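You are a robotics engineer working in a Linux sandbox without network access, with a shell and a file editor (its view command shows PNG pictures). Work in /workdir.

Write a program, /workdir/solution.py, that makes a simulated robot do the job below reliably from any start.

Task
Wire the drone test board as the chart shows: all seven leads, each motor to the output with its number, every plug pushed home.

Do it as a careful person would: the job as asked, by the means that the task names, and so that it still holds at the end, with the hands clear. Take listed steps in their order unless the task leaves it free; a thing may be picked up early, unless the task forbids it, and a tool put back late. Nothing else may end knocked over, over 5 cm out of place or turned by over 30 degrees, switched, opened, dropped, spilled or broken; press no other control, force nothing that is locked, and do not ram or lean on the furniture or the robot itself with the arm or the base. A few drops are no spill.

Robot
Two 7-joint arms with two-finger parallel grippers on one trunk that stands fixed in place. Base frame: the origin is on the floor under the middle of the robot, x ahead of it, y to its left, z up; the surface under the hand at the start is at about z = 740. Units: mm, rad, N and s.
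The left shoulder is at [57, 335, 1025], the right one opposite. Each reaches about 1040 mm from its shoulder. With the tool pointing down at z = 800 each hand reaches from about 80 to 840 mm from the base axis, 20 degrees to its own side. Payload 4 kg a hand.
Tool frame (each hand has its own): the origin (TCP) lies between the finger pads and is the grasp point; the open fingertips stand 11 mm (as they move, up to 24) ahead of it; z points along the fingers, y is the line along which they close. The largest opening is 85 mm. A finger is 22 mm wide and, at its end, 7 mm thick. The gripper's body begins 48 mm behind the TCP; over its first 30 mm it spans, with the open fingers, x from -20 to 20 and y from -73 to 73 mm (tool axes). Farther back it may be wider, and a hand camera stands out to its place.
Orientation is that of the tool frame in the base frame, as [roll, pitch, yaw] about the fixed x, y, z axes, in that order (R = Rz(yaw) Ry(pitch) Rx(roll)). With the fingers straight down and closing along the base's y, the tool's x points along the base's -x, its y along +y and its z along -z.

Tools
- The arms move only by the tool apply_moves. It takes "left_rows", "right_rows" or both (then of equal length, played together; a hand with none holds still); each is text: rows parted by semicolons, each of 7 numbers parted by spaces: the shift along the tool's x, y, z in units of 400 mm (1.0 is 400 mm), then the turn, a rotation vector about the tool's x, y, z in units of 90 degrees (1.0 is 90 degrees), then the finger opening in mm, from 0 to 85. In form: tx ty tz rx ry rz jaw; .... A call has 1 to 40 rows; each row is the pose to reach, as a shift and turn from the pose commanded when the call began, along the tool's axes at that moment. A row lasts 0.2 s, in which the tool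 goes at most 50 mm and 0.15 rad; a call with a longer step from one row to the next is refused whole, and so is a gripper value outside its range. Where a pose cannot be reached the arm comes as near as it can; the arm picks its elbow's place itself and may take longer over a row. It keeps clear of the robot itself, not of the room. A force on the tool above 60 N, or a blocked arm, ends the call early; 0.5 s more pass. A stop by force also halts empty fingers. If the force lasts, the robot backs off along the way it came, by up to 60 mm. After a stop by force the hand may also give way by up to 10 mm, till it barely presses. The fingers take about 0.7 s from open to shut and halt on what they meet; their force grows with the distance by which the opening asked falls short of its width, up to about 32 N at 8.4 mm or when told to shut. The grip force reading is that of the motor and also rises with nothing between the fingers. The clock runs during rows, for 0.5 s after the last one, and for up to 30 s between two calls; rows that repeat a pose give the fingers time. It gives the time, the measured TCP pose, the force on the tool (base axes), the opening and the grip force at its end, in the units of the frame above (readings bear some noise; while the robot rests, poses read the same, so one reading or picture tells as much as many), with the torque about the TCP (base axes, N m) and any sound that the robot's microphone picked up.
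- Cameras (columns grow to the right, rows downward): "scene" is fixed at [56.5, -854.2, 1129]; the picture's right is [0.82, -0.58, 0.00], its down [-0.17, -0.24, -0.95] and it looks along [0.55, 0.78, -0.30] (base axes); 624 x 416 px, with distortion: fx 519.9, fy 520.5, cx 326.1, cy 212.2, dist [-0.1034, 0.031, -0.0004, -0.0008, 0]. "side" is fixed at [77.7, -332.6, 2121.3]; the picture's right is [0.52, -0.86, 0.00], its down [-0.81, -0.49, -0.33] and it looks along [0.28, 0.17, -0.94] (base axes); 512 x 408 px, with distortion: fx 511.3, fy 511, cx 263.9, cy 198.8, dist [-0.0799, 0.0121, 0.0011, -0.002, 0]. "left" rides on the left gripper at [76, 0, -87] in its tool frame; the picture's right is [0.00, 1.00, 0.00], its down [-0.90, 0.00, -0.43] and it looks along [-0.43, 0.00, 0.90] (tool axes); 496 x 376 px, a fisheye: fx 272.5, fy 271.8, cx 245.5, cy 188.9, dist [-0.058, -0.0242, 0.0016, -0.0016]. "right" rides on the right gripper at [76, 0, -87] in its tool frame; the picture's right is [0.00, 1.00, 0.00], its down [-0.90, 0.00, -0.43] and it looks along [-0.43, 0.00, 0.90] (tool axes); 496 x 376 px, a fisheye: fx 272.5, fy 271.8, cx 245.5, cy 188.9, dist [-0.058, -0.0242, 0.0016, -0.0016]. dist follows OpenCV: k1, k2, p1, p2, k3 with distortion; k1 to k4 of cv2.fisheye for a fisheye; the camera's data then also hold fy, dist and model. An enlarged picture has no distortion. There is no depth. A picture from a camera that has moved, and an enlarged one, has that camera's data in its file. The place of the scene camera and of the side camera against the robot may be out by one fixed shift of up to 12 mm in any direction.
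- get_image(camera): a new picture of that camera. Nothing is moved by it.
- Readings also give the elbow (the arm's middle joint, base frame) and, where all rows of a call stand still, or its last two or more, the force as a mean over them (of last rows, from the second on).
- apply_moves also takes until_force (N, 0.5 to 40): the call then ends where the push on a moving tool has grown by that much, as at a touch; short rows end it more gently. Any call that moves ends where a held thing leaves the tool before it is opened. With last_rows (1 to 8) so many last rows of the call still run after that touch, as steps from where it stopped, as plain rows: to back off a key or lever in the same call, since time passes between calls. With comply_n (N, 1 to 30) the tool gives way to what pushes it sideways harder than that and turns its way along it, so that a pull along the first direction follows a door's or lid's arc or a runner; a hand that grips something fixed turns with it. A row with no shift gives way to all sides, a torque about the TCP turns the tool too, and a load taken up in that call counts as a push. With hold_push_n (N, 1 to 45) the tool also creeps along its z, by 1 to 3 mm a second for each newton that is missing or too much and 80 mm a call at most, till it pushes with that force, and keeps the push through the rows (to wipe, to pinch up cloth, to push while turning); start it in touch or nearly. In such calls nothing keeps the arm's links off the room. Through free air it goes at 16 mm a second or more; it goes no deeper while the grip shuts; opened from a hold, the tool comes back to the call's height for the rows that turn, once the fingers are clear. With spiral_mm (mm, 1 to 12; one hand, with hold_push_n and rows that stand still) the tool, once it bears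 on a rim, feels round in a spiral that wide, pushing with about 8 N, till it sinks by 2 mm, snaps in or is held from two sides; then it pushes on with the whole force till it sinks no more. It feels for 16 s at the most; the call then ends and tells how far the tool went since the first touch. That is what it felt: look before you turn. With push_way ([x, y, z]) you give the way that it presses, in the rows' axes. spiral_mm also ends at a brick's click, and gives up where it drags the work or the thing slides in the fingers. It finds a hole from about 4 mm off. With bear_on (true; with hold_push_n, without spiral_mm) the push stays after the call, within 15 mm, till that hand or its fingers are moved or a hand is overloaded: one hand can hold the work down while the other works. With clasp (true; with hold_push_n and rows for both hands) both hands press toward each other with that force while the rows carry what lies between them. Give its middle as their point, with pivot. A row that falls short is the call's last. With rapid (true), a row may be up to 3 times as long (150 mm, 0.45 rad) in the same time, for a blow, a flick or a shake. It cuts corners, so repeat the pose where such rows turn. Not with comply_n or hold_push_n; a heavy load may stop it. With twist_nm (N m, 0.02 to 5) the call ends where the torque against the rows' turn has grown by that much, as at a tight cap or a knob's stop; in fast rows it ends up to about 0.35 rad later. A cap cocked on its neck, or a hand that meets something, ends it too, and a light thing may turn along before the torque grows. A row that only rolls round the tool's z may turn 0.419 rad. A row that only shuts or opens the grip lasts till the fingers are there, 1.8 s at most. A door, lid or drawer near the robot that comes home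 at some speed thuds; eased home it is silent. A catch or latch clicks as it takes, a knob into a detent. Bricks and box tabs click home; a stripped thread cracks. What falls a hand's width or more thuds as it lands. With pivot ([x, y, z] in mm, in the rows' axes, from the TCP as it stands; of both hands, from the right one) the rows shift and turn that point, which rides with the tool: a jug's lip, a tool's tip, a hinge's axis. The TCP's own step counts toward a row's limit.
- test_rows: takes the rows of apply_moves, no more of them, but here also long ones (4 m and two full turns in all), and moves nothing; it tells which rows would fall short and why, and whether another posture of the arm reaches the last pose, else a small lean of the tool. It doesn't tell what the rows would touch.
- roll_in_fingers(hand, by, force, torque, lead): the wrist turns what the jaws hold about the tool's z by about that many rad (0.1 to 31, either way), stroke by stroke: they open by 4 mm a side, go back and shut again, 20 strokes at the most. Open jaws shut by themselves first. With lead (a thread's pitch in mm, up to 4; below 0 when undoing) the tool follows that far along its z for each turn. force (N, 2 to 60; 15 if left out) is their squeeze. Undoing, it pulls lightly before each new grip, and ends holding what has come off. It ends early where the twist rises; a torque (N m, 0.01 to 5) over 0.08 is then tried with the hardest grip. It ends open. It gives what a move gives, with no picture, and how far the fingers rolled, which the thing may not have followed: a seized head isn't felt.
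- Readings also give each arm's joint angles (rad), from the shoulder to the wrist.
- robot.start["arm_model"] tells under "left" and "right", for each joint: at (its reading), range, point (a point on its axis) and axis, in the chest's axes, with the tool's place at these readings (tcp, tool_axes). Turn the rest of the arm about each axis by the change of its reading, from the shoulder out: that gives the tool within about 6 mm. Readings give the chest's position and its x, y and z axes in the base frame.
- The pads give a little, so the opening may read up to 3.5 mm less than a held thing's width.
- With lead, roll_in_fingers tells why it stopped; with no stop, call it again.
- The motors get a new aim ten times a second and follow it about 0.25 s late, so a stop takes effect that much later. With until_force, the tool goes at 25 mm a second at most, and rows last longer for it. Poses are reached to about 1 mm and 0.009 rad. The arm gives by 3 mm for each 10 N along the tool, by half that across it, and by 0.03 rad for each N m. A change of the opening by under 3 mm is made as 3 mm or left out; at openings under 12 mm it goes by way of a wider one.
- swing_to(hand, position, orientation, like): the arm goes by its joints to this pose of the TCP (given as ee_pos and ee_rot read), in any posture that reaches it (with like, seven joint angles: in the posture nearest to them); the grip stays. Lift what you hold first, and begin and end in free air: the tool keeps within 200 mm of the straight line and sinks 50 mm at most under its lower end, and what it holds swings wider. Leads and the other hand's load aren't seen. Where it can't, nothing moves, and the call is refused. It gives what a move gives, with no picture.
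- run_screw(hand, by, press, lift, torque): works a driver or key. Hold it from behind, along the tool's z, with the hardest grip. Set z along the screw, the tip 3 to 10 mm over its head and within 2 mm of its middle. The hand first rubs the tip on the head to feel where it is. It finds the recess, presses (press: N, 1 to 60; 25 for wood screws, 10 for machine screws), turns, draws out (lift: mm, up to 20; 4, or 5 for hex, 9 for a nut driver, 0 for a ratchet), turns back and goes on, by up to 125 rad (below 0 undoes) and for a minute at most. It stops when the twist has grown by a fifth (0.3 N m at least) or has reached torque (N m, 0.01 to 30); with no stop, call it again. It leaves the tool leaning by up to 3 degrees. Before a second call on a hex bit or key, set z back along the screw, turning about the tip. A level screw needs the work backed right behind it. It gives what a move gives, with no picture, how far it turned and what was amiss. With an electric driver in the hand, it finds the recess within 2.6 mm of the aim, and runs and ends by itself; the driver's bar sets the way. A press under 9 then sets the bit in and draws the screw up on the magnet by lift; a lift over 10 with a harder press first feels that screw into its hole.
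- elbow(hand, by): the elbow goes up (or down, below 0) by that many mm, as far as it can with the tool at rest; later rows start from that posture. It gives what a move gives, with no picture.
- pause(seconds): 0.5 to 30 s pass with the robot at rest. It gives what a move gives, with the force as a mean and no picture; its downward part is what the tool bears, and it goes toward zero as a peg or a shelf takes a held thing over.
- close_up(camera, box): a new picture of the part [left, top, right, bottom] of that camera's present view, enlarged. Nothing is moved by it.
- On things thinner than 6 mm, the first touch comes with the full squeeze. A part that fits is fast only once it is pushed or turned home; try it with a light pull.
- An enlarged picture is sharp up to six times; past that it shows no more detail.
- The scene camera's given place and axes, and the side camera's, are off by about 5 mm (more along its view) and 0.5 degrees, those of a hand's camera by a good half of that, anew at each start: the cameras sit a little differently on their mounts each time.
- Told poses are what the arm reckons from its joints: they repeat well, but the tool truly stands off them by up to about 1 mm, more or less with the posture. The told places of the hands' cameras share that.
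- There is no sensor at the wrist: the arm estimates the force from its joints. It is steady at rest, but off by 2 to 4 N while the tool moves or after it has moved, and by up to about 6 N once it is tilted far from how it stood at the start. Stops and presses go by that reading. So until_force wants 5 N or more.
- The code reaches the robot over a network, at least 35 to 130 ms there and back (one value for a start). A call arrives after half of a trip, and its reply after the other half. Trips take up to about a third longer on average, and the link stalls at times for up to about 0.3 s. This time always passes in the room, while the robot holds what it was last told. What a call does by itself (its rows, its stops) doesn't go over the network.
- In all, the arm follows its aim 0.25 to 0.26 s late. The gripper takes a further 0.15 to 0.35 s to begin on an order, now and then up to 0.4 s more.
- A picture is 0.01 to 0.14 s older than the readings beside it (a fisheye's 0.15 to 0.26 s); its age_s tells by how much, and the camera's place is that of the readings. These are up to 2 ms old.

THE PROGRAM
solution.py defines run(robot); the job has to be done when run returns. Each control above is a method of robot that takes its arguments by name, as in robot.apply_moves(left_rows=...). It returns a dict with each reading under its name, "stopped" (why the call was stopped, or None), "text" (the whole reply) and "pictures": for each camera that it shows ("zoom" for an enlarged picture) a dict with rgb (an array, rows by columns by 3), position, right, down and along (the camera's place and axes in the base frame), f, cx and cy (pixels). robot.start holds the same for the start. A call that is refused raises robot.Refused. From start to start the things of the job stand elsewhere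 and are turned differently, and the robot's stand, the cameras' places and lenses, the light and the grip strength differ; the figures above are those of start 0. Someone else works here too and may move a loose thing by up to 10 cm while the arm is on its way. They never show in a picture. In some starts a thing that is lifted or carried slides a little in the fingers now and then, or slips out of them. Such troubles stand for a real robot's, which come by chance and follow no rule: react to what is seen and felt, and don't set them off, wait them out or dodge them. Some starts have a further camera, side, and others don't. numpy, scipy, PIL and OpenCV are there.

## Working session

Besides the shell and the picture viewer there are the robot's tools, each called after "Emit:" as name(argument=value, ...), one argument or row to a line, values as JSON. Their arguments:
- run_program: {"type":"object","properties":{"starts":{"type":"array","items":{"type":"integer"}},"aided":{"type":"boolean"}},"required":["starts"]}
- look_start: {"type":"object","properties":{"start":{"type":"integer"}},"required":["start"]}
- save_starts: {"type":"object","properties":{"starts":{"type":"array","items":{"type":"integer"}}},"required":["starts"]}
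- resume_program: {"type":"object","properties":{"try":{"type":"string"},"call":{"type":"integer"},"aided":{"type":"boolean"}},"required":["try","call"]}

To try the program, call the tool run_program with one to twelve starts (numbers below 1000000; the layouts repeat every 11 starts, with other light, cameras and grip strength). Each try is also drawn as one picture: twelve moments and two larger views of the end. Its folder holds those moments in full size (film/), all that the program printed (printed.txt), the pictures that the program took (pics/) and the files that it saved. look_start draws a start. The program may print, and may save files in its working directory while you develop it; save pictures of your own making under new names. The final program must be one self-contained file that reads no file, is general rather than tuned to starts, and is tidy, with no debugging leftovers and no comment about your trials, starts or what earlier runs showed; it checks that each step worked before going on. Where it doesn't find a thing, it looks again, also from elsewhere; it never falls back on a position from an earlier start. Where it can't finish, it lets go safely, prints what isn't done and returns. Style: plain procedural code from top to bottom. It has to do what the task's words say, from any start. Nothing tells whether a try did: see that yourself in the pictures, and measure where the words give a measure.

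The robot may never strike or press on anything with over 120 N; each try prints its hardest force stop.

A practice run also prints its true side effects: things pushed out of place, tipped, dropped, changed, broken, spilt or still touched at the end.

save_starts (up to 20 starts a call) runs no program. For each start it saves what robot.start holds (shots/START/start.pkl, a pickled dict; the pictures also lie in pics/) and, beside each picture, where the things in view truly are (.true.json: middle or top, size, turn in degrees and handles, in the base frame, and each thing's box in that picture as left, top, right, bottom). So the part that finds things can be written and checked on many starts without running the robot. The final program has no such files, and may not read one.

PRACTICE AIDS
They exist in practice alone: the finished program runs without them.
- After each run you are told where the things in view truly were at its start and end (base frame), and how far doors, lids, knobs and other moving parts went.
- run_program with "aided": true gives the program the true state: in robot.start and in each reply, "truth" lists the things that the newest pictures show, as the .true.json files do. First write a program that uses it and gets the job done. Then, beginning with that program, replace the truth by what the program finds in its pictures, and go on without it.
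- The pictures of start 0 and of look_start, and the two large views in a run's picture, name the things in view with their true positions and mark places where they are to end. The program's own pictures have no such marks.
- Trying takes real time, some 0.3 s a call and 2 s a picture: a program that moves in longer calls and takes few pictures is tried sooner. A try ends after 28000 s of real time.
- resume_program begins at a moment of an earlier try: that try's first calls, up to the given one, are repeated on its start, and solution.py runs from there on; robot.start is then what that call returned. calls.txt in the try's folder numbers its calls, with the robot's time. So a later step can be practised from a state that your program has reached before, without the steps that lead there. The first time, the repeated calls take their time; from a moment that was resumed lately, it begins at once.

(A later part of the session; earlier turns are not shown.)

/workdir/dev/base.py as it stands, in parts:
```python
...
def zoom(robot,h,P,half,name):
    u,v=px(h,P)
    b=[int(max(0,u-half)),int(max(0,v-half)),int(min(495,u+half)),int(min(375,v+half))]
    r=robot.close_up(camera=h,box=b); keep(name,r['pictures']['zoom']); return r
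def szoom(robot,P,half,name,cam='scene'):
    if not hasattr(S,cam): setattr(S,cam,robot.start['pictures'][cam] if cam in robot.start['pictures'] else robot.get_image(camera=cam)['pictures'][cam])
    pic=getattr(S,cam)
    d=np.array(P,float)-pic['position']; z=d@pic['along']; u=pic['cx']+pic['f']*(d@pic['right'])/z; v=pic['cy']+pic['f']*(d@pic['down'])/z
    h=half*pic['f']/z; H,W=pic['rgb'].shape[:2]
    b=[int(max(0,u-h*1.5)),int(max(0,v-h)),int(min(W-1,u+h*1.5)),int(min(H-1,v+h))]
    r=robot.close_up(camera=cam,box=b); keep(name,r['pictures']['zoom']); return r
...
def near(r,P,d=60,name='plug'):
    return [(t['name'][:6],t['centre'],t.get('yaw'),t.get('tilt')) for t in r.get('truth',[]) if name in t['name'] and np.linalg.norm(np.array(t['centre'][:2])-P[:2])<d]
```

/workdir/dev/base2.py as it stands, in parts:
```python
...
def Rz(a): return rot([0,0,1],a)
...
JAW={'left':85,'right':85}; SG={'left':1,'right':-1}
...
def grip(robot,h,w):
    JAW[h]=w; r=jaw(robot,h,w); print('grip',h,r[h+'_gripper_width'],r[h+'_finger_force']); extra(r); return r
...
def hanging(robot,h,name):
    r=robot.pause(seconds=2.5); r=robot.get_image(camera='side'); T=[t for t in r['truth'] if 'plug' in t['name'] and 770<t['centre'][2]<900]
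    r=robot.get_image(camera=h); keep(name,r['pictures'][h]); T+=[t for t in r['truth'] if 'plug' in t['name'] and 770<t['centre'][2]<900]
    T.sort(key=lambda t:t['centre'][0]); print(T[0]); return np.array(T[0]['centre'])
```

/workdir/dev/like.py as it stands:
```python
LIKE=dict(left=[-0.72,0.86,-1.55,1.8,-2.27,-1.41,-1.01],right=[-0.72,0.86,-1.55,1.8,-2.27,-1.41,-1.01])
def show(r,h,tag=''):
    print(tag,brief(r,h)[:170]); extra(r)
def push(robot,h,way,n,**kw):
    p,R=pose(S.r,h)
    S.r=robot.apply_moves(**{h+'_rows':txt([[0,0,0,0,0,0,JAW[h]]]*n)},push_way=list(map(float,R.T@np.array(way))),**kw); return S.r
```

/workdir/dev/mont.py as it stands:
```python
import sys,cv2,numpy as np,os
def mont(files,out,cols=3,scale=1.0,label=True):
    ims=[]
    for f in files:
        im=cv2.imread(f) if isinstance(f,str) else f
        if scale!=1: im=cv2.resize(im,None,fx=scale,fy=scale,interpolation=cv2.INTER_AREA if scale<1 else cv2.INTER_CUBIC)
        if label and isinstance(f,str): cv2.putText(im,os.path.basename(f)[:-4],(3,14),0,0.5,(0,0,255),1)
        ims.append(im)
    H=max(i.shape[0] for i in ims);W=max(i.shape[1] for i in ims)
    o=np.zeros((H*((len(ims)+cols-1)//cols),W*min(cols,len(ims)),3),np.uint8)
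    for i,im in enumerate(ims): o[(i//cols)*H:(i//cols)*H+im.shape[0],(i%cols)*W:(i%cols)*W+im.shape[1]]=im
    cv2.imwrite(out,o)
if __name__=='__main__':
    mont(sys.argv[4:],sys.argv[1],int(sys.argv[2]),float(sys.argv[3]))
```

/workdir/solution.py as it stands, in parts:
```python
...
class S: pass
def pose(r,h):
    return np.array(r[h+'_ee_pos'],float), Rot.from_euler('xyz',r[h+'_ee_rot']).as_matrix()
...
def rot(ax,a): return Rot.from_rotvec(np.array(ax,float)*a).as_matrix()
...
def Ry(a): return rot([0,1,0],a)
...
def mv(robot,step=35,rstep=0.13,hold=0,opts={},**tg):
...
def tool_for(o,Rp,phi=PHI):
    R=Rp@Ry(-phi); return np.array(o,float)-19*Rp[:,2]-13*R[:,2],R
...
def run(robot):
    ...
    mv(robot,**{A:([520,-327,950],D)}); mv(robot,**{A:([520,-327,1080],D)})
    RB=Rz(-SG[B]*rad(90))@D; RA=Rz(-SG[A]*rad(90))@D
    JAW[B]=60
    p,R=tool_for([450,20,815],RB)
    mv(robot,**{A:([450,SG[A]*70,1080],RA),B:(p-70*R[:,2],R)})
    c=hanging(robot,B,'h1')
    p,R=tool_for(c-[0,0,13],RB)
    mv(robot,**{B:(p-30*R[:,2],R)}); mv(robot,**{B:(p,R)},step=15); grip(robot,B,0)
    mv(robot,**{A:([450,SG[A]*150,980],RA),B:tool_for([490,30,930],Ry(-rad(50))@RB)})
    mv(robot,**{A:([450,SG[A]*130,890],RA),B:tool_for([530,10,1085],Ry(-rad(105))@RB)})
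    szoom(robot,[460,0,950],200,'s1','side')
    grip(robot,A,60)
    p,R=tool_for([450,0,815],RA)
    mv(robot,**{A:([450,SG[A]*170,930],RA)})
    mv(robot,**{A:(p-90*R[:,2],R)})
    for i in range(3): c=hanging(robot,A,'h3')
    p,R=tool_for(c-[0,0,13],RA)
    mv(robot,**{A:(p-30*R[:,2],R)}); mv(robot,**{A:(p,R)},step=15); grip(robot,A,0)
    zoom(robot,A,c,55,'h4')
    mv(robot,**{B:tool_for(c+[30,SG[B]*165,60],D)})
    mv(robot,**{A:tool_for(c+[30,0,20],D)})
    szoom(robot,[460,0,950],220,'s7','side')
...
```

Emit:
run_program(
  starts=[0],
  aided=true,
)

```text
start 0: the program crashed; ended at 51 s after 23 calls; force stops 0; side effects: ib power four b is still touched; picture: runs/006_start0/film.png
truly, at the start (base frame, mm): red power lead middle [605.0, 208.0, 745.0]; yellow power plug middle [461.0, 210.0, 745.0], turned -92.0 degrees; yellow power plug middle [749.0, 210.0, 746.0], turned -89.0 degrees; red power lead middle [558.0, -275.0, 743.0]; yellow power plug middle [414.0, -281.0, 745.0], turned -88.0 degrees; yellow power plug middle [702.0, -269.0, 745.0], turned -88.0 degrees; red power lead middle [666.0, 209.0, 743.0]; yellow power plug middle [533.0, 262.0, 745.0], turned -111.0 degrees; yellow power plug middle [799.0, 154.0, 745.0], turned -112.0 degrees; red power lead middle [583.0, -324.0, 743.0]; yellow power plug middle [439.0, -327.0, 745.0], turned -89.0 degrees; yellow power plug middle [727.0, -322.0, 745.0], turned -89.0 degrees; black barrel lead middle [611.0, 283.0, 743.0]; black barrel plug middle [467.0, 290.0, 745.0], turned -92.0 degrees; black barrel plug middle [755.0, 277.0, 745.0], turned -92.0 degrees; blue network lead middle [625.0, -417.0, 744.0]
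truly, at the end (base frame, mm): red power lead middle [605.0, 208.0, 745.0]; yellow power plug middle [461.0, 210.0, 745.0], turned -92.0 degrees; yellow power plug middle [749.0, 210.0, 746.0], turned -89.0 degrees; red power lead middle [558.0, -275.0, 743.0]; yellow power plug middle [414.0, -281.0, 745.0], turned -88.0 degrees; yellow power plug middle [702.0, -269.0, 745.0], turned -88.0 degrees; red power lead middle [666.0, 209.0, 743.0]; yellow power plug middle [533.0, 262.0, 745.0], turned -111.0 degrees; yellow power plug middle [799.0, 154.0, 745.0], turned -112.0 degrees; red power lead middle [414.0, 20.0, 906.0]; yellow power plug middle [394.0, 29.0, 768.0], turned -157.0 degrees; yellow power plug middle [494.0, 15.0, 977.0], turned -1.0 degrees; black barrel lead middle [611.0, 283.0, 743.0]; black barrel plug middle [467.0, 290.0, 745.0], turned -92.0 degrees; black barrel plug middle [755.0, 277.0, 745.0], turned -92.0 degrees; blue network lead middle [625.0, -417.0, 744.0]
99.0, -547.1, 1295.9] F=[0.0, 0.5, 1.3] w=21.3
mv t=30.9 r [ 520. -327. 1080.] err 0.5 0.002 q=[-0.7  0.8 -1.5  1.3 -2.4 -1.7 -0.6] elb=[276.0, -517.1, 1333.9] F=[-1.2, 0.3, -0.8] w=21.3
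mv t=34.0 r [ 450.  -70. 1080.] err 0.6 0.003 q=[-0.1  0.8 -1.6  1.2 -2.3 -1.8  0.3] elb=[368.0, -362.2, 1310.0] F=[0.6, -0.2, -0.1] w=21.3
mv t=34.0 l [450.  63. 903.] err 1.4 0.005 q=[-0.5  1.3 -1.8  1.9 -1.9 -1.1  0.1] elb=[411.0, 536.9, 1130.0] F=[-0.8, -0.4, 0.1] w=60.5
{'name': 'yellow power plug', 'centre': [440.0, 33.0, 826.0], 'size': [21.0, 11.0, 46.0], 'yaw': 2.0, 'tilt': 4, 'foot_top_z': [803.0, 850.0]}
mv t=38.2 l [440.  56. 869.] err 1.1 0.006 q=[-0.5  1.4 -1.7  2.  -1.9 -1.   0.1] elb=[416.1, 532.1, 1121.1] F=[-0.4, -0.3, 0.2] w=60.5
mv t=39.4 l [440.  40. 843.] err 0.2 0.004 q=[-0.4  1.4 -1.6  2.  -1.8 -1.   0.1] elb=[428.2, 518.0, 1103.1] F=[-0.5, -0.2, -0.3] w=60.5
grip left 20.7 31.5
mv t=42.9 r [ 451. -150.  980.] err 0.8 0.003 q=[-0.3  0.9 -1.6  1.6 -2.2 -1.6  0.3] elb=[372.0, -453.9, 1278.9] F=[-0.9, 0.9, 0.6] w=20.7
mv t=42.9 l [467.  37. 950.] err 0.3 0.006 q=[-0.3  1.1 -1.6  2.4 -0.8 -1.2 -0.6] elb=[412.2, 464.0, 1211.9] F=[-1.0, -0.8, -1.9] w=20.7
mv t=44.1 r [ 451. -143.  946.] err 57.2 0.003 q=[-0.3  1.  -1.6  1.7 -2.2 -1.5  0.2] elb=[386.0, -450.1, 1263.1] F=[0.3, 0.8, 0.7] w=20.7
mv t=44.1 l [477.  31. 984.] err 96.9 0.693 q=[-0.2  1.1 -1.5  2.5 -0.6 -1.5 -0.7] elb=[424.9, 418.9, 1214.8] F=[-2.3, -0.2, -2.3] w=21.3
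   >> left hand out of reach, approached as far as the arm can: row 3 (row 3: joint 4 at its end (1 is at the shoulder); short by 13.0 mm and 0.105 rad)
grip right 59.9 0.0
mv t=46.3 r [ 449. -170.  930.] err 1.2 0.006 q=[-0.4  1.  -1.6  1.8 -2.1 -1.5  0.2] elb=[380.1, -476.0, 1255.1] F=[0.6, 0.9, 1.0] w=59.9
mv t=47.9 r [451. -54. 922.] err 1.1 0.003 q=[-0.5  1.2 -1.7  1.9 -2.  -1.1  0.2] elb=[404.0, -527.8, 1164.1] F=[1.9, 1.1, -0.1] w=59.9
Traceback (most recent call last):
  File "solution.py", line 102, in run
    for i in range(3): c=hanging(robot,A,'h3')
                         ~~~~~~~^^^^^^^^^^^^^^
  File "solution.py", line 73, in hanging
    T.sort(key=lambda t:t['centre'][0]); print(T[0]); return np.array(T[0]['centre'])
                                               ~^^^
IndexError: list index out of range
```

```bash
cd /workdir; python3 - <<'EOF'
s=open('solution.py').read()
s=s.replace("""    mv(robot,**{A:([450,SG[A]*150,980],RA),B:tool_for([490,30,930],Ry(-rad(50))@RB)})
    mv(robot,**{A:([450,SG[A]*130,890],RA),B:tool_for([530,10,1085],Ry(-rad(105))@RB)})
""","""    be=-SG[B]*rad(30); d=np.array([np.cos(be),np.sin(be),0]); RH=rot(np.cross([0,0,1],d),rad(80))@RA@Ry(np.pi)
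    o=np.array([450,SG[A]*20,828])+62*d+[0,0,248]+13*RH[:,2]
    pH,RH=tool_for(o,RH); p0,R0=pose(S.r,B); Rm=R0@Rot.from_rotvec(0.5*Rot.from_matrix(R0.T@RH).as_rotvec()).as_matrix()
    mv(robot,**{A:([450,SG[A]*170,960],RA),B:((pH+p0)/2+[20,0,0],Rm)})
    mv(robot,**{A:([450,SG[A]*150,890],RA),B:(pH,RH)})
""").replace("p,R=tool_for([450,0,815],RA)","p,R=tool_for([450,-20,815],RA)").replace("([450,SG[A]*170,930],RA)","([450,SG[A]*190,930],RA)")
open('solution.py','w').write(s)
EOF
```

```text
(no output)
```

Emit:
run_program(
  starts=[0],
  aided=true,
)

```text
start 0: the program ran to its end; ended at 92 s after 45 calls; force stops 0; side effects: ib power four a is still touched; ib power four b is still touched; picture: runs/007_start0/film.png
truly, at the start (base frame, mm): red power lead middle [605.0, 208.0, 745.0]; yellow power plug middle [461.0, 210.0, 745.0], turned -92.0 degrees; yellow power plug middle [749.0, 210.0, 746.0], turned -89.0 degrees; red power lead middle [558.0, -275.0, 743.0]; yellow power plug middle [414.0, -281.0, 745.0], turned -88.0 degrees; yellow power plug middle [702.0, -269.0, 745.0], turned -88.0 degrees; red power lead middle [666.0, 209.0, 743.0]; yellow power plug middle [533.0, 262.0, 745.0], turned -111.0 degrees; yellow power plug middle [799.0, 154.0, 745.0], turned -112.0 degrees; red power lead middle [583.0, -324.0, 743.0]; yellow power plug middle [439.0, -327.0, 745.0], turned -89.0 degrees; yellow power plug middle [727.0, -322.0, 745.0], turned -89.0 degrees; black barrel lead middle [611.0, 283.0, 743.0]; black barrel plug middle [467.0, 290.0, 745.0], turned -92.0 degrees; black barrel plug middle [755.0, 277.0, 745.0], turned -92.0 degrees; blue network lead middle [625.0, -417.0, 744.0]
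truly, at the end (base frame, mm): red power lead middle [605.0, 208.0, 745.0]; yellow power plug middle [461.0, 210.0, 745.0], turned -92.0 degrees; yellow power plug middle [749.0, 210.0, 746.0], turned -89.0 degrees; red power lead middle [558.0, -275.0, 743.0]; yellow power plug middle [414.0, -281.0, 745.0], turned -88.0 degrees; yellow power plug middle [702.0, -269.0, 745.0], turned -88.0 degrees; red power lead middle [666.0, 209.0, 743.0]; yellow power plug middle [533.0, 262.0, 745.0], turned -111.0 degrees; yellow power plug middle [799.0, 154.0, 745.0], turned -112.0 degrees; red power lead middle [658.0, -100.0, 890.0]; yellow power plug middle [660.0, -179.0, 799.0], turned 120.0 degrees; yellow power plug middle [662.0, -14.0, 857.0], turned 90.0 degrees; black barrel lead middle [611.0, 283.0, 743.0]; black barrel plug middle [467.0, 290.0, 745.0], turned -92.0 degrees; black barrel plug middle [755.0, 277.0, 745.0], turned -92.0 degrees; blue network lead middle [625.0, -417.0, 744.0]
] F=[1.7, 0.1, -0.6] w=59.9
{'name': 'yellow power plug', 'centre': [428.0, -16.0, 829.0], 'size': [21.0, 11.0, 46.0], 'yaw': -153.0, 'tilt': 5, 'foot_top_z': [805.0, 852.0]}
{'name': 'yellow power plug', 'centre': [420.0, -43.0, 829.0], 'size': [21.0, 11.0, 46.0], 'yaw': -149.0, 'tilt': 6, 'foot_top_z': [805.0, 853.0]}
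{'name': 'yellow power plug', 'centre': [426.0, -33.0, 828.0], 'size': [21.0, 11.0, 46.0], 'yaw': -150.0, 'tilt': 3, 'foot_top_z': [805.0, 852.0]}
mv t=59.7 r [426. -56. 870.] err 0.3 0.002 q=[-0.5  1.3 -1.6  2.  -1.9 -1.   0.1] elb=[408.1, -534.1, 1145.8] F=[2.8, 1.6, 0.3] w=59.9
mv t=60.6 r [426. -41. 845.] err 0.8 0.002 q=[-0.5  1.3 -1.6  2.  -1.8 -0.9  0. ] elb=[420.0, -518.0, 1137.0] F=[3.2, 1.0, 0.4] w=59.9
grip right 23.5 32.1
mv t=63.9 l [ 484.   -3. 1043.] err 187.0 2.220 q=[-0.2  1.3 -1.5  2.5 -0.2 -1.6 -0.2] elb=[454.0, 410.0, 1148.1] F=[-1.4, -2.3, -1.2] w=21.3
   >> left hand out of reach, approached as far as the arm can: row 5 (row 5: joint 4 at its end (1 is at the shoulder); short by 5.0 mm and 0.052 rad)
mv t=67.3 r [450. -33. 878.] err 0.6 0.003 q=[ 0.2  0.8 -1.2  2.  -1.6 -1.2 -2.1] elb=[362.9, -284.9, 1314.1] F=[0.4, 2.1, -0.7] w=23.5
mv t=71.6 r [ 650. -180.  855.] err 1.5 0.007 q=[-0.3  1.  -1.1  1.8 -1.5 -0.9 -1.6] elb=[386.1, -437.0, 1268.9] F=[0.8, 1.6, -1.3] w=23.5
mv t=71.6 l [650. -14. 876.] err 0.8 0.002 q=[ 0.1  1.4 -1.7  1.4 -1.1 -1.7 -1.5] elb=[474.1, 296.2, 1091.1] F=[-1.6, -1.5, -1.5] w=21.3
mv t=72.3 r [ 649. -177.  822.] err 2.0 0.006 q=[-0.3  1.  -1.   1.8 -1.4 -0.9 -1.6] elb=[400.9, -429.1, 1252.0] F=[1.1, 1.2, -0.2] w=23.5
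mv t=74.3 r [ 650. -179.  817.] err 12.6 0.007 q=[-0.3  1.  -1.   1.8 -1.4 -0.9 -1.7] elb=[403.8, -430.2, 1246.1] F=[0.9, 1.0, 0.7] w=23.5
   >> stopped in row 6 (right hand): the force on the tool changed by as much as was asked; the commanded pose now lies on the row's line, as far along as the tool got
 t=74.3 right p=[650.1, -178.6, 816.6] rot=[-3.135, 0.562, -3.136] F=[0.9, 1.0, 0.7] T=[0.03, 0.26, -0.13] w=23.5 gf=31.8 stop=stopped in row 6 (right hand): the force on 
   >> stopped in row 6 (right hand): the force on the tool changed by as much as was asked; the commanded pose now lies on the row's line, as far along as the tool got
 t=91.6 right p=[650.7, -179.3, 816.3] rot=[-3.134, 0.562, 3.136] F=[-1.0, -1.5, 7.5] T=[0.09, -0.05, -0.06] w=23.5 gf=31.6 stop=None
   >> the right tool went since the first touch: [0.2, -0.6, -0.4]
[('yellow', [660.0, -179.0, 799.0], 120.0, 1)]
```

```bash
cd /workdir; R=runs/007_start0; sed -n 14,24p $R/printed.txt | cut -c1-170; sed -n 17,30p $R/calls.txt | tr '\n' ';'; ls $R/pics | tr '\n' ' ' | sed 's/[0-9a-z_]*.json//g'; python3 dev/mont.py v/t1.png 3 1 $R/{s1,h3,h4}.png $R/pics/029_side.png $R/s7.png $R/h5.png
```

```text
mv t=45.2 r [ 450. -150.  890.] err 0.4 0.003 q=[-0.3  1.1 -1.5  1.8 -2.1 -1.4  0.2] elb=[399.9, -458.9, 1237.0] F=[-0.5, 0.0, 0.2] w=21.3
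mv t=45.2 l [ 491.  -37. 1076.] err 1.1 0.006 q=[-0.5  1.3 -1.6  2.3 -0.3 -0.8  0.5] elb=[413.8, 522.0, 1148.0] F=[-1.7, -1.6, -0.9] w=21.3
grip right 59.9 0.1
mv t=47.5 r [ 450. -190.  930.] err 0.5 0.005 q=[-0.5  1.  -1.6  1.8 -2.1 -1.5  0.3] elb=[372.2, -496.1, 1253.9] F=[0.3, -0.7, -0.3] w=59.9
mv t=49.0 r [451. -74. 921.] err 1.4 0.010 q=[-0.5  1.3 -1.7  1.9 -2.  -1.1  0.2] elb=[396.0, -544.9, 1161.1] F=[1.7, 0.1, -0.6] w=59.9
{'name': 'yellow power plug', 'centre': [428.0, -16.0, 829.0], 'size': [21.0, 11.0, 46.0], 'yaw': -153.0, 'tilt': 5, 'foot_top_z': [805.0, 852.0]}
{'name': 'yellow power plug', 'centre': [420.0, -43.0, 829.0], 'size': [21.0, 11.0, 46.0], 'yaw': -149.0, 'tilt': 6, 'foot_top_z': [805.0, 853.0]}
{'name': 'yellow power plug', 'centre': [426.0, -33.0, 828.0], 'size': [21.0, 11.0, 46.0], 'yaw': -150.0, 'tilt': 3, 'foot_top_z': [805.0, 852.0]}
mv t=59.7 r [426. -56. 870.] err 0.3 0.002 q=[-0.5  1.3 -1.6  2.  -1.9 -1.   0.1] elb=[408.1, -534.1, 1145.8] F=[2.8, 1.6, 0.3] w=59.9
mv t=60.6 r [426. -41. 845.] err 0.8 0.002 q=[-0.5  1.3 -1.6  2.  -1.8 -0.9  0. ] elb=[420.0, -518.0, 1137.0] F=[3.2, 1.0, 0.4] w=59.9
grip right 23.5 32.1
17 45.3 s close_up;18 46.5 s apply_moves;19 47.5 s apply_moves;20 49.0 s apply_moves;21 52.1 s pause;22 52.2 s get_image;23 52.2 s get_image;24 55.3 s pause;25 55.4 s get_image;26 55.5 s get_image;27 58.5 s pause;28 58.6 s get_image;29 58.7 s get_image;30 59.7 s apply_moves; 000_left.png  000_right.png  000_scene.png  000_side.png  014_side.png  015_left.png  022_zoom.png  028_side.png  029_right.png  032_side.png  033_right.png  035_side.png  036_right.png  041_zoom.png  045_zoom.png  049_zoom.png  050_zoom.png  052_zoom.png  055_zoom.png  056_zoom.png [ WARN:0@0.020] global loadsave.cpp:275 findDecoder imread_('runs/007_start0/pics/029_side.png'):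 can't open/read file: check file path/integrity
Traceback (most recent call last):
  File "/workdir/dev/mont.py", line 14, in <module>
    mont(sys.argv[4:],sys.argv[1],int(sys.argv[2]),float(sys.argv[3]))
    ~~~~^^^^^^^^^^^^^^^^^^^^^^^^^^^^^^^^^^^^^^^^^^^^^^^^^^^^^^^^^^^^^^
  File "/workdir/dev/mont.py", line 9, in mont
    H=max(i.shape[0] for i in ims);W=max(i.shape[1] for i in ims)
  File "/workdir/dev/mont.py", line 9, in <genexpr>
    H=max(i.shape[0] for i in ims);W=max(i.shape[1] for i in ims)
          ^^^^^^^
AttributeError: 'NoneType' object has no attribute 'shape'
```

View /workdir/v/t1.png

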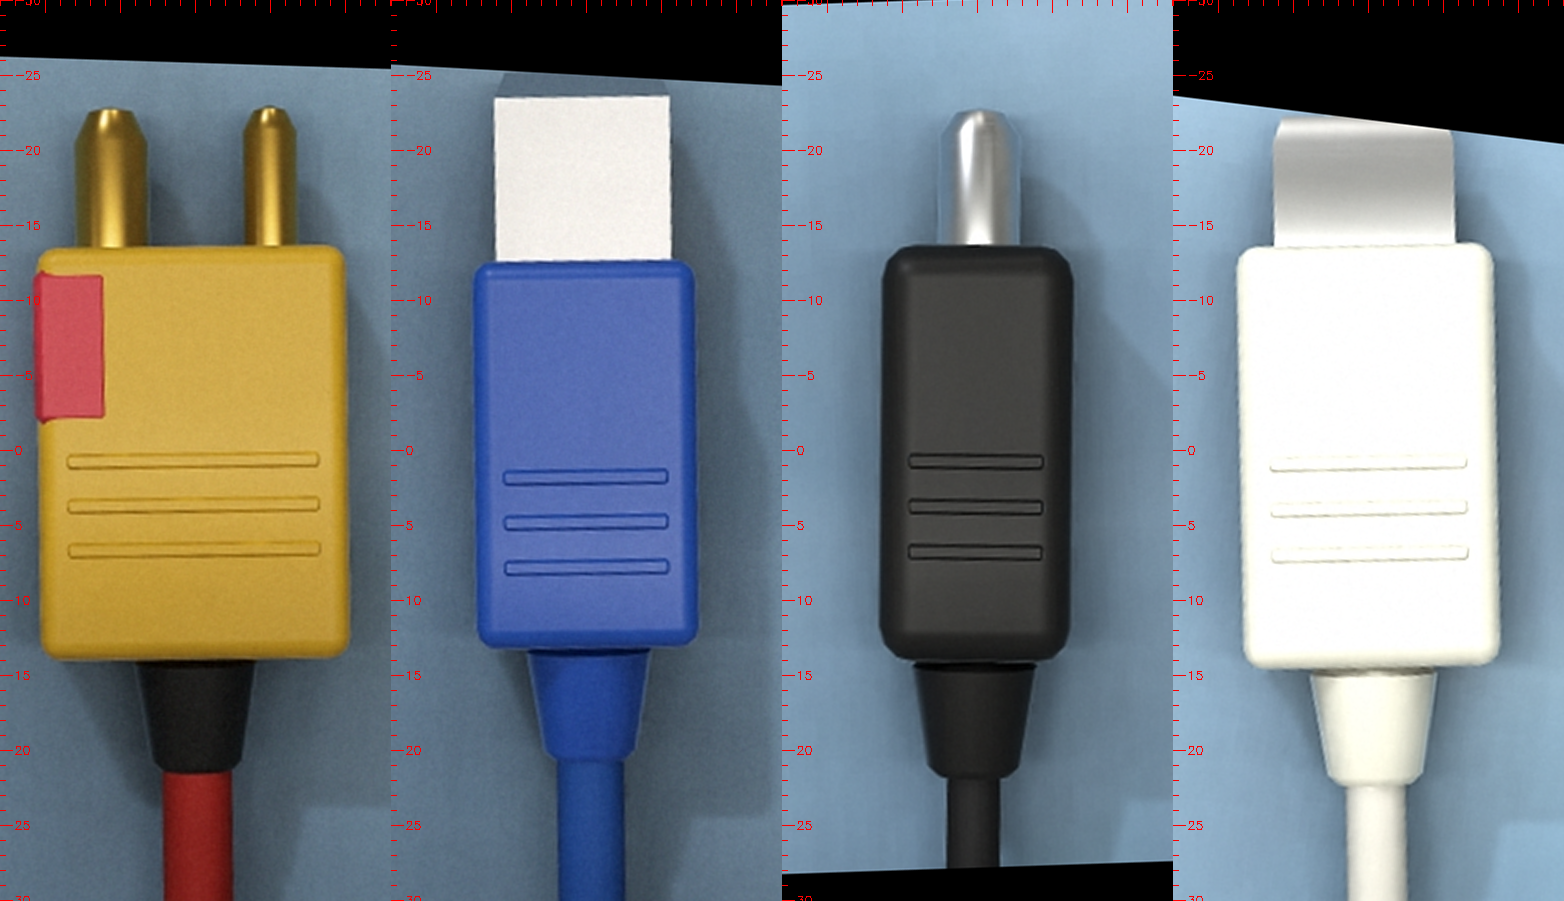

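```bash
cd /workdir; cp solution.py dev/exp7.py; cat dev/base.py dev/base2.py dev/like.py > solution.py
cat >> solution.py <<'EOF'
def tr(robot,n,dt):
    o=[]
    for i in range(n):
        r=robot.get_image(camera='right'); T=[t for t in r['truth'] if 'plug' in t['name'] and 760<t['centre'][2]<900]
        o.append('%s y%d t%d'%([int(v) for v in T[0]['centre']],T[0]['yaw'],T[0]['tilt']) if T else '-')
        if dt: S.r=robot.pause(seconds=dt)
    print(S.r['t'],' '.join(o).replace(', ',','))
def run(robot):
    S.r=robot.start; JAW['left']=0; JAW['right']=60
    tr(robot,8,0); S.r=robot.pause(seconds=8); tr(robot,8,0); S.r=robot.pause(seconds=8); tr(robot,8,0)
    szoom(robot,[470,0,1060],90,'s1','side'); szoom(robot,[470,0,1020],120,'s2')
    p,R=pose(S.r,'left')
    for dz in (50,65,75,90):
        mv(robot,step=10,left=(p-[0,0,dz],R)); tr(robot,3,0.5)
    mv(robot,step=5,left=(p-[0,0,40],R)); tr(robot,8,0)
EOF
```

```text
(no output)
```

Emit:
resume_program(
  try="007_start0",
  call=20,
  aided=true,
)

```text
start 0: the program ran to its end; ended at 90 s after 67 calls; force stops 0; side effects: ib power four b is still touched; picture: runs/008_start0/film.png
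truly, at the start (base frame, mm): red power lead middle [605.0, 208.0, 745.0]; yellow power plug middle [461.0, 210.0, 745.0], turned -92.0 degrees; yellow power plug middle [749.0, 210.0, 746.0], turned -89.0 degrees; red power lead middle [558.0, -275.0, 743.0]; yellow power plug middle [414.0, -281.0, 745.0], turned -88.0 degrees; yellow power plug middle [702.0, -269.0, 745.0], turned -88.0 degrees; red power lead middle [666.0, 209.0, 743.0]; yellow power plug middle [533.0, 262.0, 745.0], turned -111.0 degrees; yellow power plug middle [799.0, 154.0, 745.0], turned -112.0 degrees; red power lead middle [583.0, -324.0, 743.0]; yellow power plug middle [439.0, -327.0, 745.0], turned -89.0 degrees; yellow power plug middle [727.0, -322.0, 745.0], turned -89.0 degrees; black barrel lead middle [611.0, 283.0, 743.0]; black barrel plug middle [467.0, 290.0, 745.0], turned -92.0 degrees; black barrel plug middle [755.0, 277.0, 745.0], turned -92.0 degrees; blue network lead middle [625.0, -417.0, 744.0]
truly, at the end (base frame, mm): red power lead middle [605.0, 208.0, 745.0]; yellow power plug middle [461.0, 210.0, 745.0], turned -92.0 degrees; yellow power plug middle [749.0, 210.0, 746.0], turned -89.0 degrees; red power lead middle [558.0, -275.0, 743.0]; yellow power plug middle [414.0, -281.0, 745.0], turned -88.0 degrees; yellow power plug middle [702.0, -269.0, 745.0], turned -88.0 degrees; red power lead middle [666.0, 209.0, 743.0]; yellow power plug middle [533.0, 262.0, 745.0], turned -111.0 degrees; yellow power plug middle [799.0, 154.0, 745.0], turned -112.0 degrees; red power lead middle [442.0, -29.0, 928.0]; yellow power plug middle [427.0, -33.0, 787.0], turned -150.0 degrees; yellow power plug middle [505.0, -56.0, 1033.0], turned -138.0 degrees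; black barrel lead middle [611.0, 283.0, 743.0]; black barrel plug middle [467.0, 290.0, 745.0], turned -92.0 degrees; black barrel plug middle [755.0, 277.0, 745.0], turned -92.0 degrees; blue network lead middle [625.0, -417.0, 744.0]
49.0 [439,13,831] y-157 t13 [442,21,833] y-159 t15 [442,20,832] y-160 t14 [439,9,830] y-158 t11 [434,-7,828] y-156 t7 [425,-33,828] y-151 t4 [417,-58,831] y-148 t9 [412,-75,835] y-145 t16
58.2 [425,-31,828] y-151 t4 [424,-33,828] y-150 t4 [425,-34,828] y-150 t4 [425,-34,828] y-150 t4 [426,-34,828] y-150 t3 [426,-33,828] y-150 t3 [426,-32,828] y-150 t3 [426,-31,828] y-150 t3
67.3 [426,-31,828] y-150 t4 [426,-31,828] y-150 t4 [426,-31,828] y-150 t4 [426,-31,828] y-150 t4 [426,-31,828] y-150 t4 [426,-31,828] y-150 t4 [426,-31,828] y-150 t4 [426,-31,828] y-150 t4
mv t=69.8 l [ 491.  -38. 1026.] err 0.9 0.000 q=[-0.4  1.4 -1.6  2.4 -0.2 -0.9  0.5] elb=[432.9, 515.7, 1083.9] F=[-2.0, -1.7, -0.2] w=21.3
73.3 [427,-32,778] y-150 t3 [425,-31,779] y-150 t3 [426,-32,778] y-150 t3
mv t=74.2 l [ 492.  -38. 1010.] err 0.7 0.004 q=[-0.4  1.5 -1.5  2.4 -0.1 -0.9  0.5] elb=[434.9, 516.0, 1066.9] F=[-1.4, -1.4, 0.4] w=21.3
77.7 [423,-32,763] y-150 t4 [425,-33,763] y-150 t3 [425,-32,763] y-150 t4
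mv t=78.6 l [ 492.  -38. 1000.] err 0.4 0.003 q=[-0.4  1.5 -1.5  2.4 -0.1 -0.9  0.5] elb=[436.1, 516.0, 1055.0] F=[-1.2, -1.3, -0.8] w=21.3
82.0 [423,-31,763] y-150 t5 [423,-31,763] y-150 t5 [423,-31,763] y-150 t5
mv t=83.0 l [491. -37. 985.] err 1.3 0.008 q=[-0.4  1.6 -1.5  2.4 -0.  -0.9  0.5] elb=[437.0, 515.9, 1034.1] F=[-1.1, -0.6, -1.6] w=21.3
86.5 [420,-26,762] y-150 t19 [420,-26,762] y-150 t19 [420,-26,762] y-150 t19
mv t=89.2 l [ 493.  -37. 1036.] err 1.1 0.001 q=[-0.4  1.4 -1.6  2.3 -0.2 -0.9  0.5] elb=[429.0, 519.0, 1100.1] F=[-2.0, -0.8, -1.8] w=21.3
89.2 [428,-29,787] y-151 t3 [428,-28,787] y-151 t3 [428,-28,787] y-151 t3 [428,-29,788] y-151 t3 [427,-30,788] y-151 t3 [427,-31,787] y-150 t4 [427,-32,788] y-150 t3 [427,-32,787] y-150 t4
```

```bash
cd /workdir; R=runs/008_start0; python3 dev/mont.py v/t1.png 3 0.9 $R/{s1,s2}.png runs/007_start0/h3.png
```

```text
(no output)
```

View /workdir/v/t1.png

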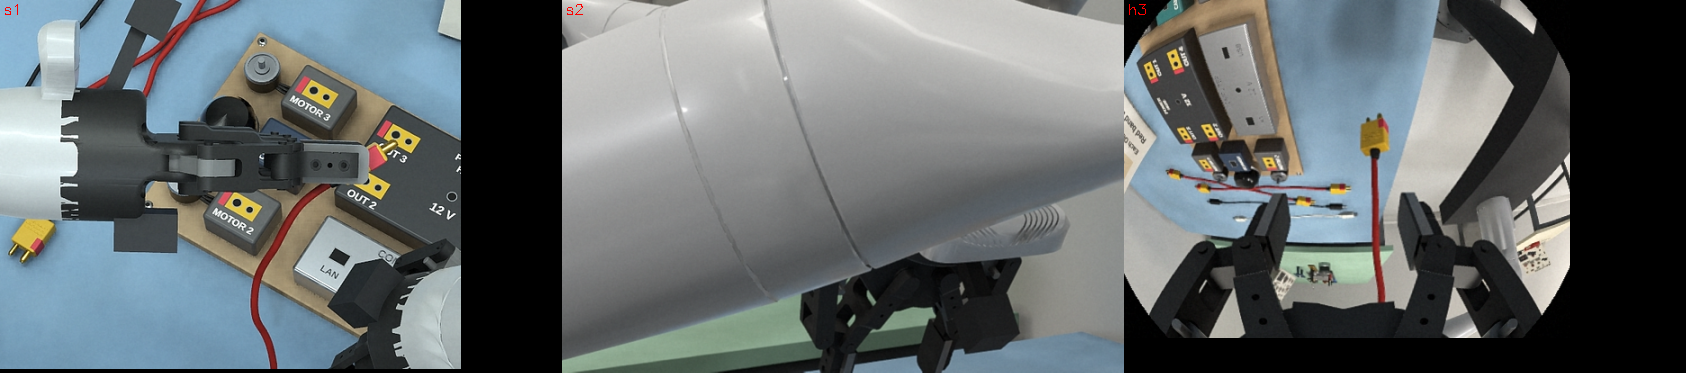

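```bash
cd /workdir; cat dev/base.py dev/base2.py dev/like.py > solution.py
cat >> solution.py <<'EOF'
def run(robot):
    S.r=robot.start; JAW['left']=0; JAW['right']=60; A,B='right','left'
    S.r=robot.pause(seconds=10)
    c=hanging(robot,A,'h3')
    RA=Rz(rad(120))@D
    p,R=tool_for(c-[0,0,13],RA)
    mv(robot,**{A:(p-60*R[:,2],R)}); zoom(robot,A,c,50,'h3z')
    mv(robot,**{A:(p-30*R[:,2],R)}); mv(robot,**{A:(p,R)},step=15); grip(robot,A,0)
    zoom(robot,A,c,55,'h4')
    mv(robot,**{B:tool_for([480,120,880],Rz(-rad(90))@D),A:tool_for([460,-45,830],Rz(rad(90))@D)})
    szoom(robot,[460,0,950],150,'s6','side')
    mv(robot,**{B:tool_for([560,120,880],D),A:tool_for([560,-45,860],D)})
    szoom(robot,[560,0,950],150,'s7','side')
    so=np.array([657,-178.5,776])
    mv(robot,right=tool_for(so+[0,0,50],D),left=tool_for(so+[0,165,70],D))
    mv(robot,right=tool_for(so+[0,0,15],D))
    szoom(robot,[640,-120,830],100,'s8'); r=zoom(robot,'right',so+[0,0,15],60,'h5'); print(near(r,so))
    h='right'
    r=mv(robot,step=2,opts=dict(until_force=6),right=tool_for(so+[0,0,-2],D))
    zoom(robot,'right',so+[0,0,15],60,'h6')
    r=push(robot,h,[0,0,-1],3,hold_push_n=25,spiral_mm=4); show(r,h)
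    zoom(robot,'right',so+[0,0,15],60,'h7'); r=szoom(robot,so+[0,0,20],50,'s9'); print(near(r,so))
EOF
```

```text
(no output)
```

Emit:
resume_program(
  try="007_start0",
  call=20,
  aided=true,
)

```text
start 0: the program ran to its end; ended at 93 s after 25 calls; force stops 0; side effects: ib power four a is still touched; ib power four b is still touched; picture: runs/009_start0/film.png
truly, at the start (base frame, mm): red power lead middle [605.0, 208.0, 745.0]; yellow power plug middle [461.0, 210.0, 745.0], turned -92.0 degrees; yellow power plug middle [749.0, 210.0, 746.0], turned -89.0 degrees; red power lead middle [558.0, -275.0, 743.0]; yellow power plug middle [414.0, -281.0, 745.0], turned -88.0 degrees; yellow power plug middle [702.0, -269.0, 745.0], turned -88.0 degrees; red power lead middle [666.0, 209.0, 743.0]; yellow power plug middle [533.0, 262.0, 745.0], turned -111.0 degrees; yellow power plug middle [799.0, 154.0, 745.0], turned -112.0 degrees; red power lead middle [583.0, -324.0, 743.0]; yellow power plug middle [439.0, -327.0, 745.0], turned -89.0 degrees; yellow power plug middle [727.0, -322.0, 745.0], turned -89.0 degrees; black barrel lead middle [611.0, 283.0, 743.0]; black barrel plug middle [467.0, 290.0, 745.0], turned -92.0 degrees; black barrel plug middle [755.0, 277.0, 745.0], turned -92.0 degrees; blue network lead middle [625.0, -417.0, 744.0]
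truly, at the end (base frame, mm): red power lead middle [605.0, 208.0, 745.0]; yellow power plug middle [461.0, 210.0, 745.0], turned -92.0 degrees; yellow power plug middle [749.0, 210.0, 746.0], turned -89.0 degrees; red power lead middle [558.0, -275.0, 743.0]; yellow power plug middle [414.0, -281.0, 745.0], turned -88.0 degrees; yellow power plug middle [702.0, -269.0, 745.0], turned -88.0 degrees; red power lead middle [666.0, 209.0, 743.0]; yellow power plug middle [533.0, 262.0, 745.0], turned -111.0 degrees; yellow power plug middle [799.0, 154.0, 745.0], turned -112.0 degrees; red power lead middle [658.0, -103.0, 886.0]; yellow power plug middle [657.0, -178.0, 794.0], turned 90.0 degrees; yellow power plug middle [663.0, -14.0, 856.0], turned 90.0 degrees; black barrel lead middle [611.0, 283.0, 743.0]; black barrel plug middle [467.0, 290.0, 745.0], turned -92.0 degrees; black barrel plug middle [755.0, 277.0, 745.0], turned -92.0 degrees; blue network lead middle [625.0, -417.0, 744.0]
{'name': 'yellow power plug', 'centre': [426.0, -31.0, 828.0], 'size': [21.0, 11.0, 46.0], 'yaw': -150.0, 'tilt': 4, 'foot_top_z': [804.0, 852.0]}
mv t=64.4 r [445. -64. 896.] err 0.7 0.003 q=[-0.4  1.4 -1.8  1.6 -2.1 -1.4  0.8] elb=[439.0, -501.1, 1093.0] F=[2.5, 0.0, 0.7] w=59.9
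mv t=65.2 r [437. -51. 871.] err 0.7 0.007 q=[-0.4  1.4 -1.7  1.7 -2.1 -1.3  0.8] elb=[443.9, -493.1, 1082.1] F=[3.0, -0.2, 0.2] w=59.9
mv t=66.4 r [430. -37. 845.] err 0.4 0.005 q=[-0.3  1.5 -1.7  1.7 -2.1 -1.3  0.8] elb=[449.1, -484.8, 1070.0] F=[2.2, -0.2, 0.8] w=59.9
grip right 21.3 31.7
mv t=71.8 l [480. 126. 910.] err 1.2 0.007 q=[-0.7  1.3 -1.7  1.8 -2.1 -1.1  0.4] elb=[367.9, 584.0, 1159.0] F=[-0.6, -0.1, -0.4] w=21.3
mv t=71.8 r [460. -52. 860.] err 0.4 0.004 q=[-0.5  1.4 -1.6  1.9 -1.9 -1.   0.2] elb=[419.0, -527.0, 1119.9] F=[2.6, 1.1, -0.6] w=21.3
mv t=75.1 l [553. 121. 910.] err 0.8 0.004 q=[ 0.   0.6 -0.8  2.  -1.8 -0.7 -1.7] elb=[284.1, 332.1, 1381.0] F=[-0.7, -0.8, -0.9] w=21.3
mv t=75.1 r [552. -46. 890.] err 1.0 0.003 q=[ 0.   0.9 -1.2  1.8 -1.6 -1.2 -1.8] elb=[387.9, -329.1, 1288.9] F=[-0.3, 1.3, -1.5] w=21.3
mv t=77.5 r [ 651. -177.  856.] err 1.4 0.002 q=[-0.3  1.  -1.1  1.8 -1.5 -1.  -1.5] elb=[391.0, -441.9, 1260.1] F=[0.7, 2.2, -0.8] w=21.3
mv t=77.5 l [651. -13. 876.] err 0.7 0.006 q=[ 0.3  0.9 -0.7  1.4 -1.9 -0.9 -1.5] elb=[376.0, 237.9, 1287.0] F=[-1.1, -0.5, -1.5] w=21.3
mv t=79.2 r [ 651. -180.  822.] err 1.9 0.003 q=[-0.3  1.  -1.1  1.8 -1.4 -1.  -1.6] elb=[405.0, -441.0, 1239.0] F=[-0.9, 1.2, -0.2] w=21.3
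[('yellow', [657.0, -179.0, 804.0], 92.0, 3)]
mv t=81.5 r [ 651. -179.  815.] err 11.3 0.010 q=[-0.3  1.1 -1.1  1.8 -1.3 -1.  -1.7] elb=[408.1, -437.2, 1236.0] F=[0.3, 1.4, 0.6] w=21.3
   >> stopped in row 7 (right hand): the force on the tool changed by as much as was asked; the commanded pose now lies on the row's line, as far along as the tool got
 t=92.8 right p=[650.3, -178.5, 810.9] rot=[3.122, 0.595, 3.108] F=[1.5, 1.6, -0.2] T=[0.13, 0.14, -0.11] w=21.3 gf=32.0 stop=stopped in row 3 (right hand): it sank and be
   >> the right tool went since the first touch: [-1.2, 0.3, -4.4]
   >> stopped in row 3 (right hand): it sank and bears again, or is held from two sides; the commanded pose is now the measured one
[('yellow', [657.0, -178.0, 794.0], 90.0, 5)]
```

```bash
cd /workdir; R=$(ls -d runs/* | tail -1); python3 dev/mont.py v/t1.png 4 0.8 $R/{h3z,h4,s6,s7,h5,h6,h7,s9}.png
```

```text
(no output)
```

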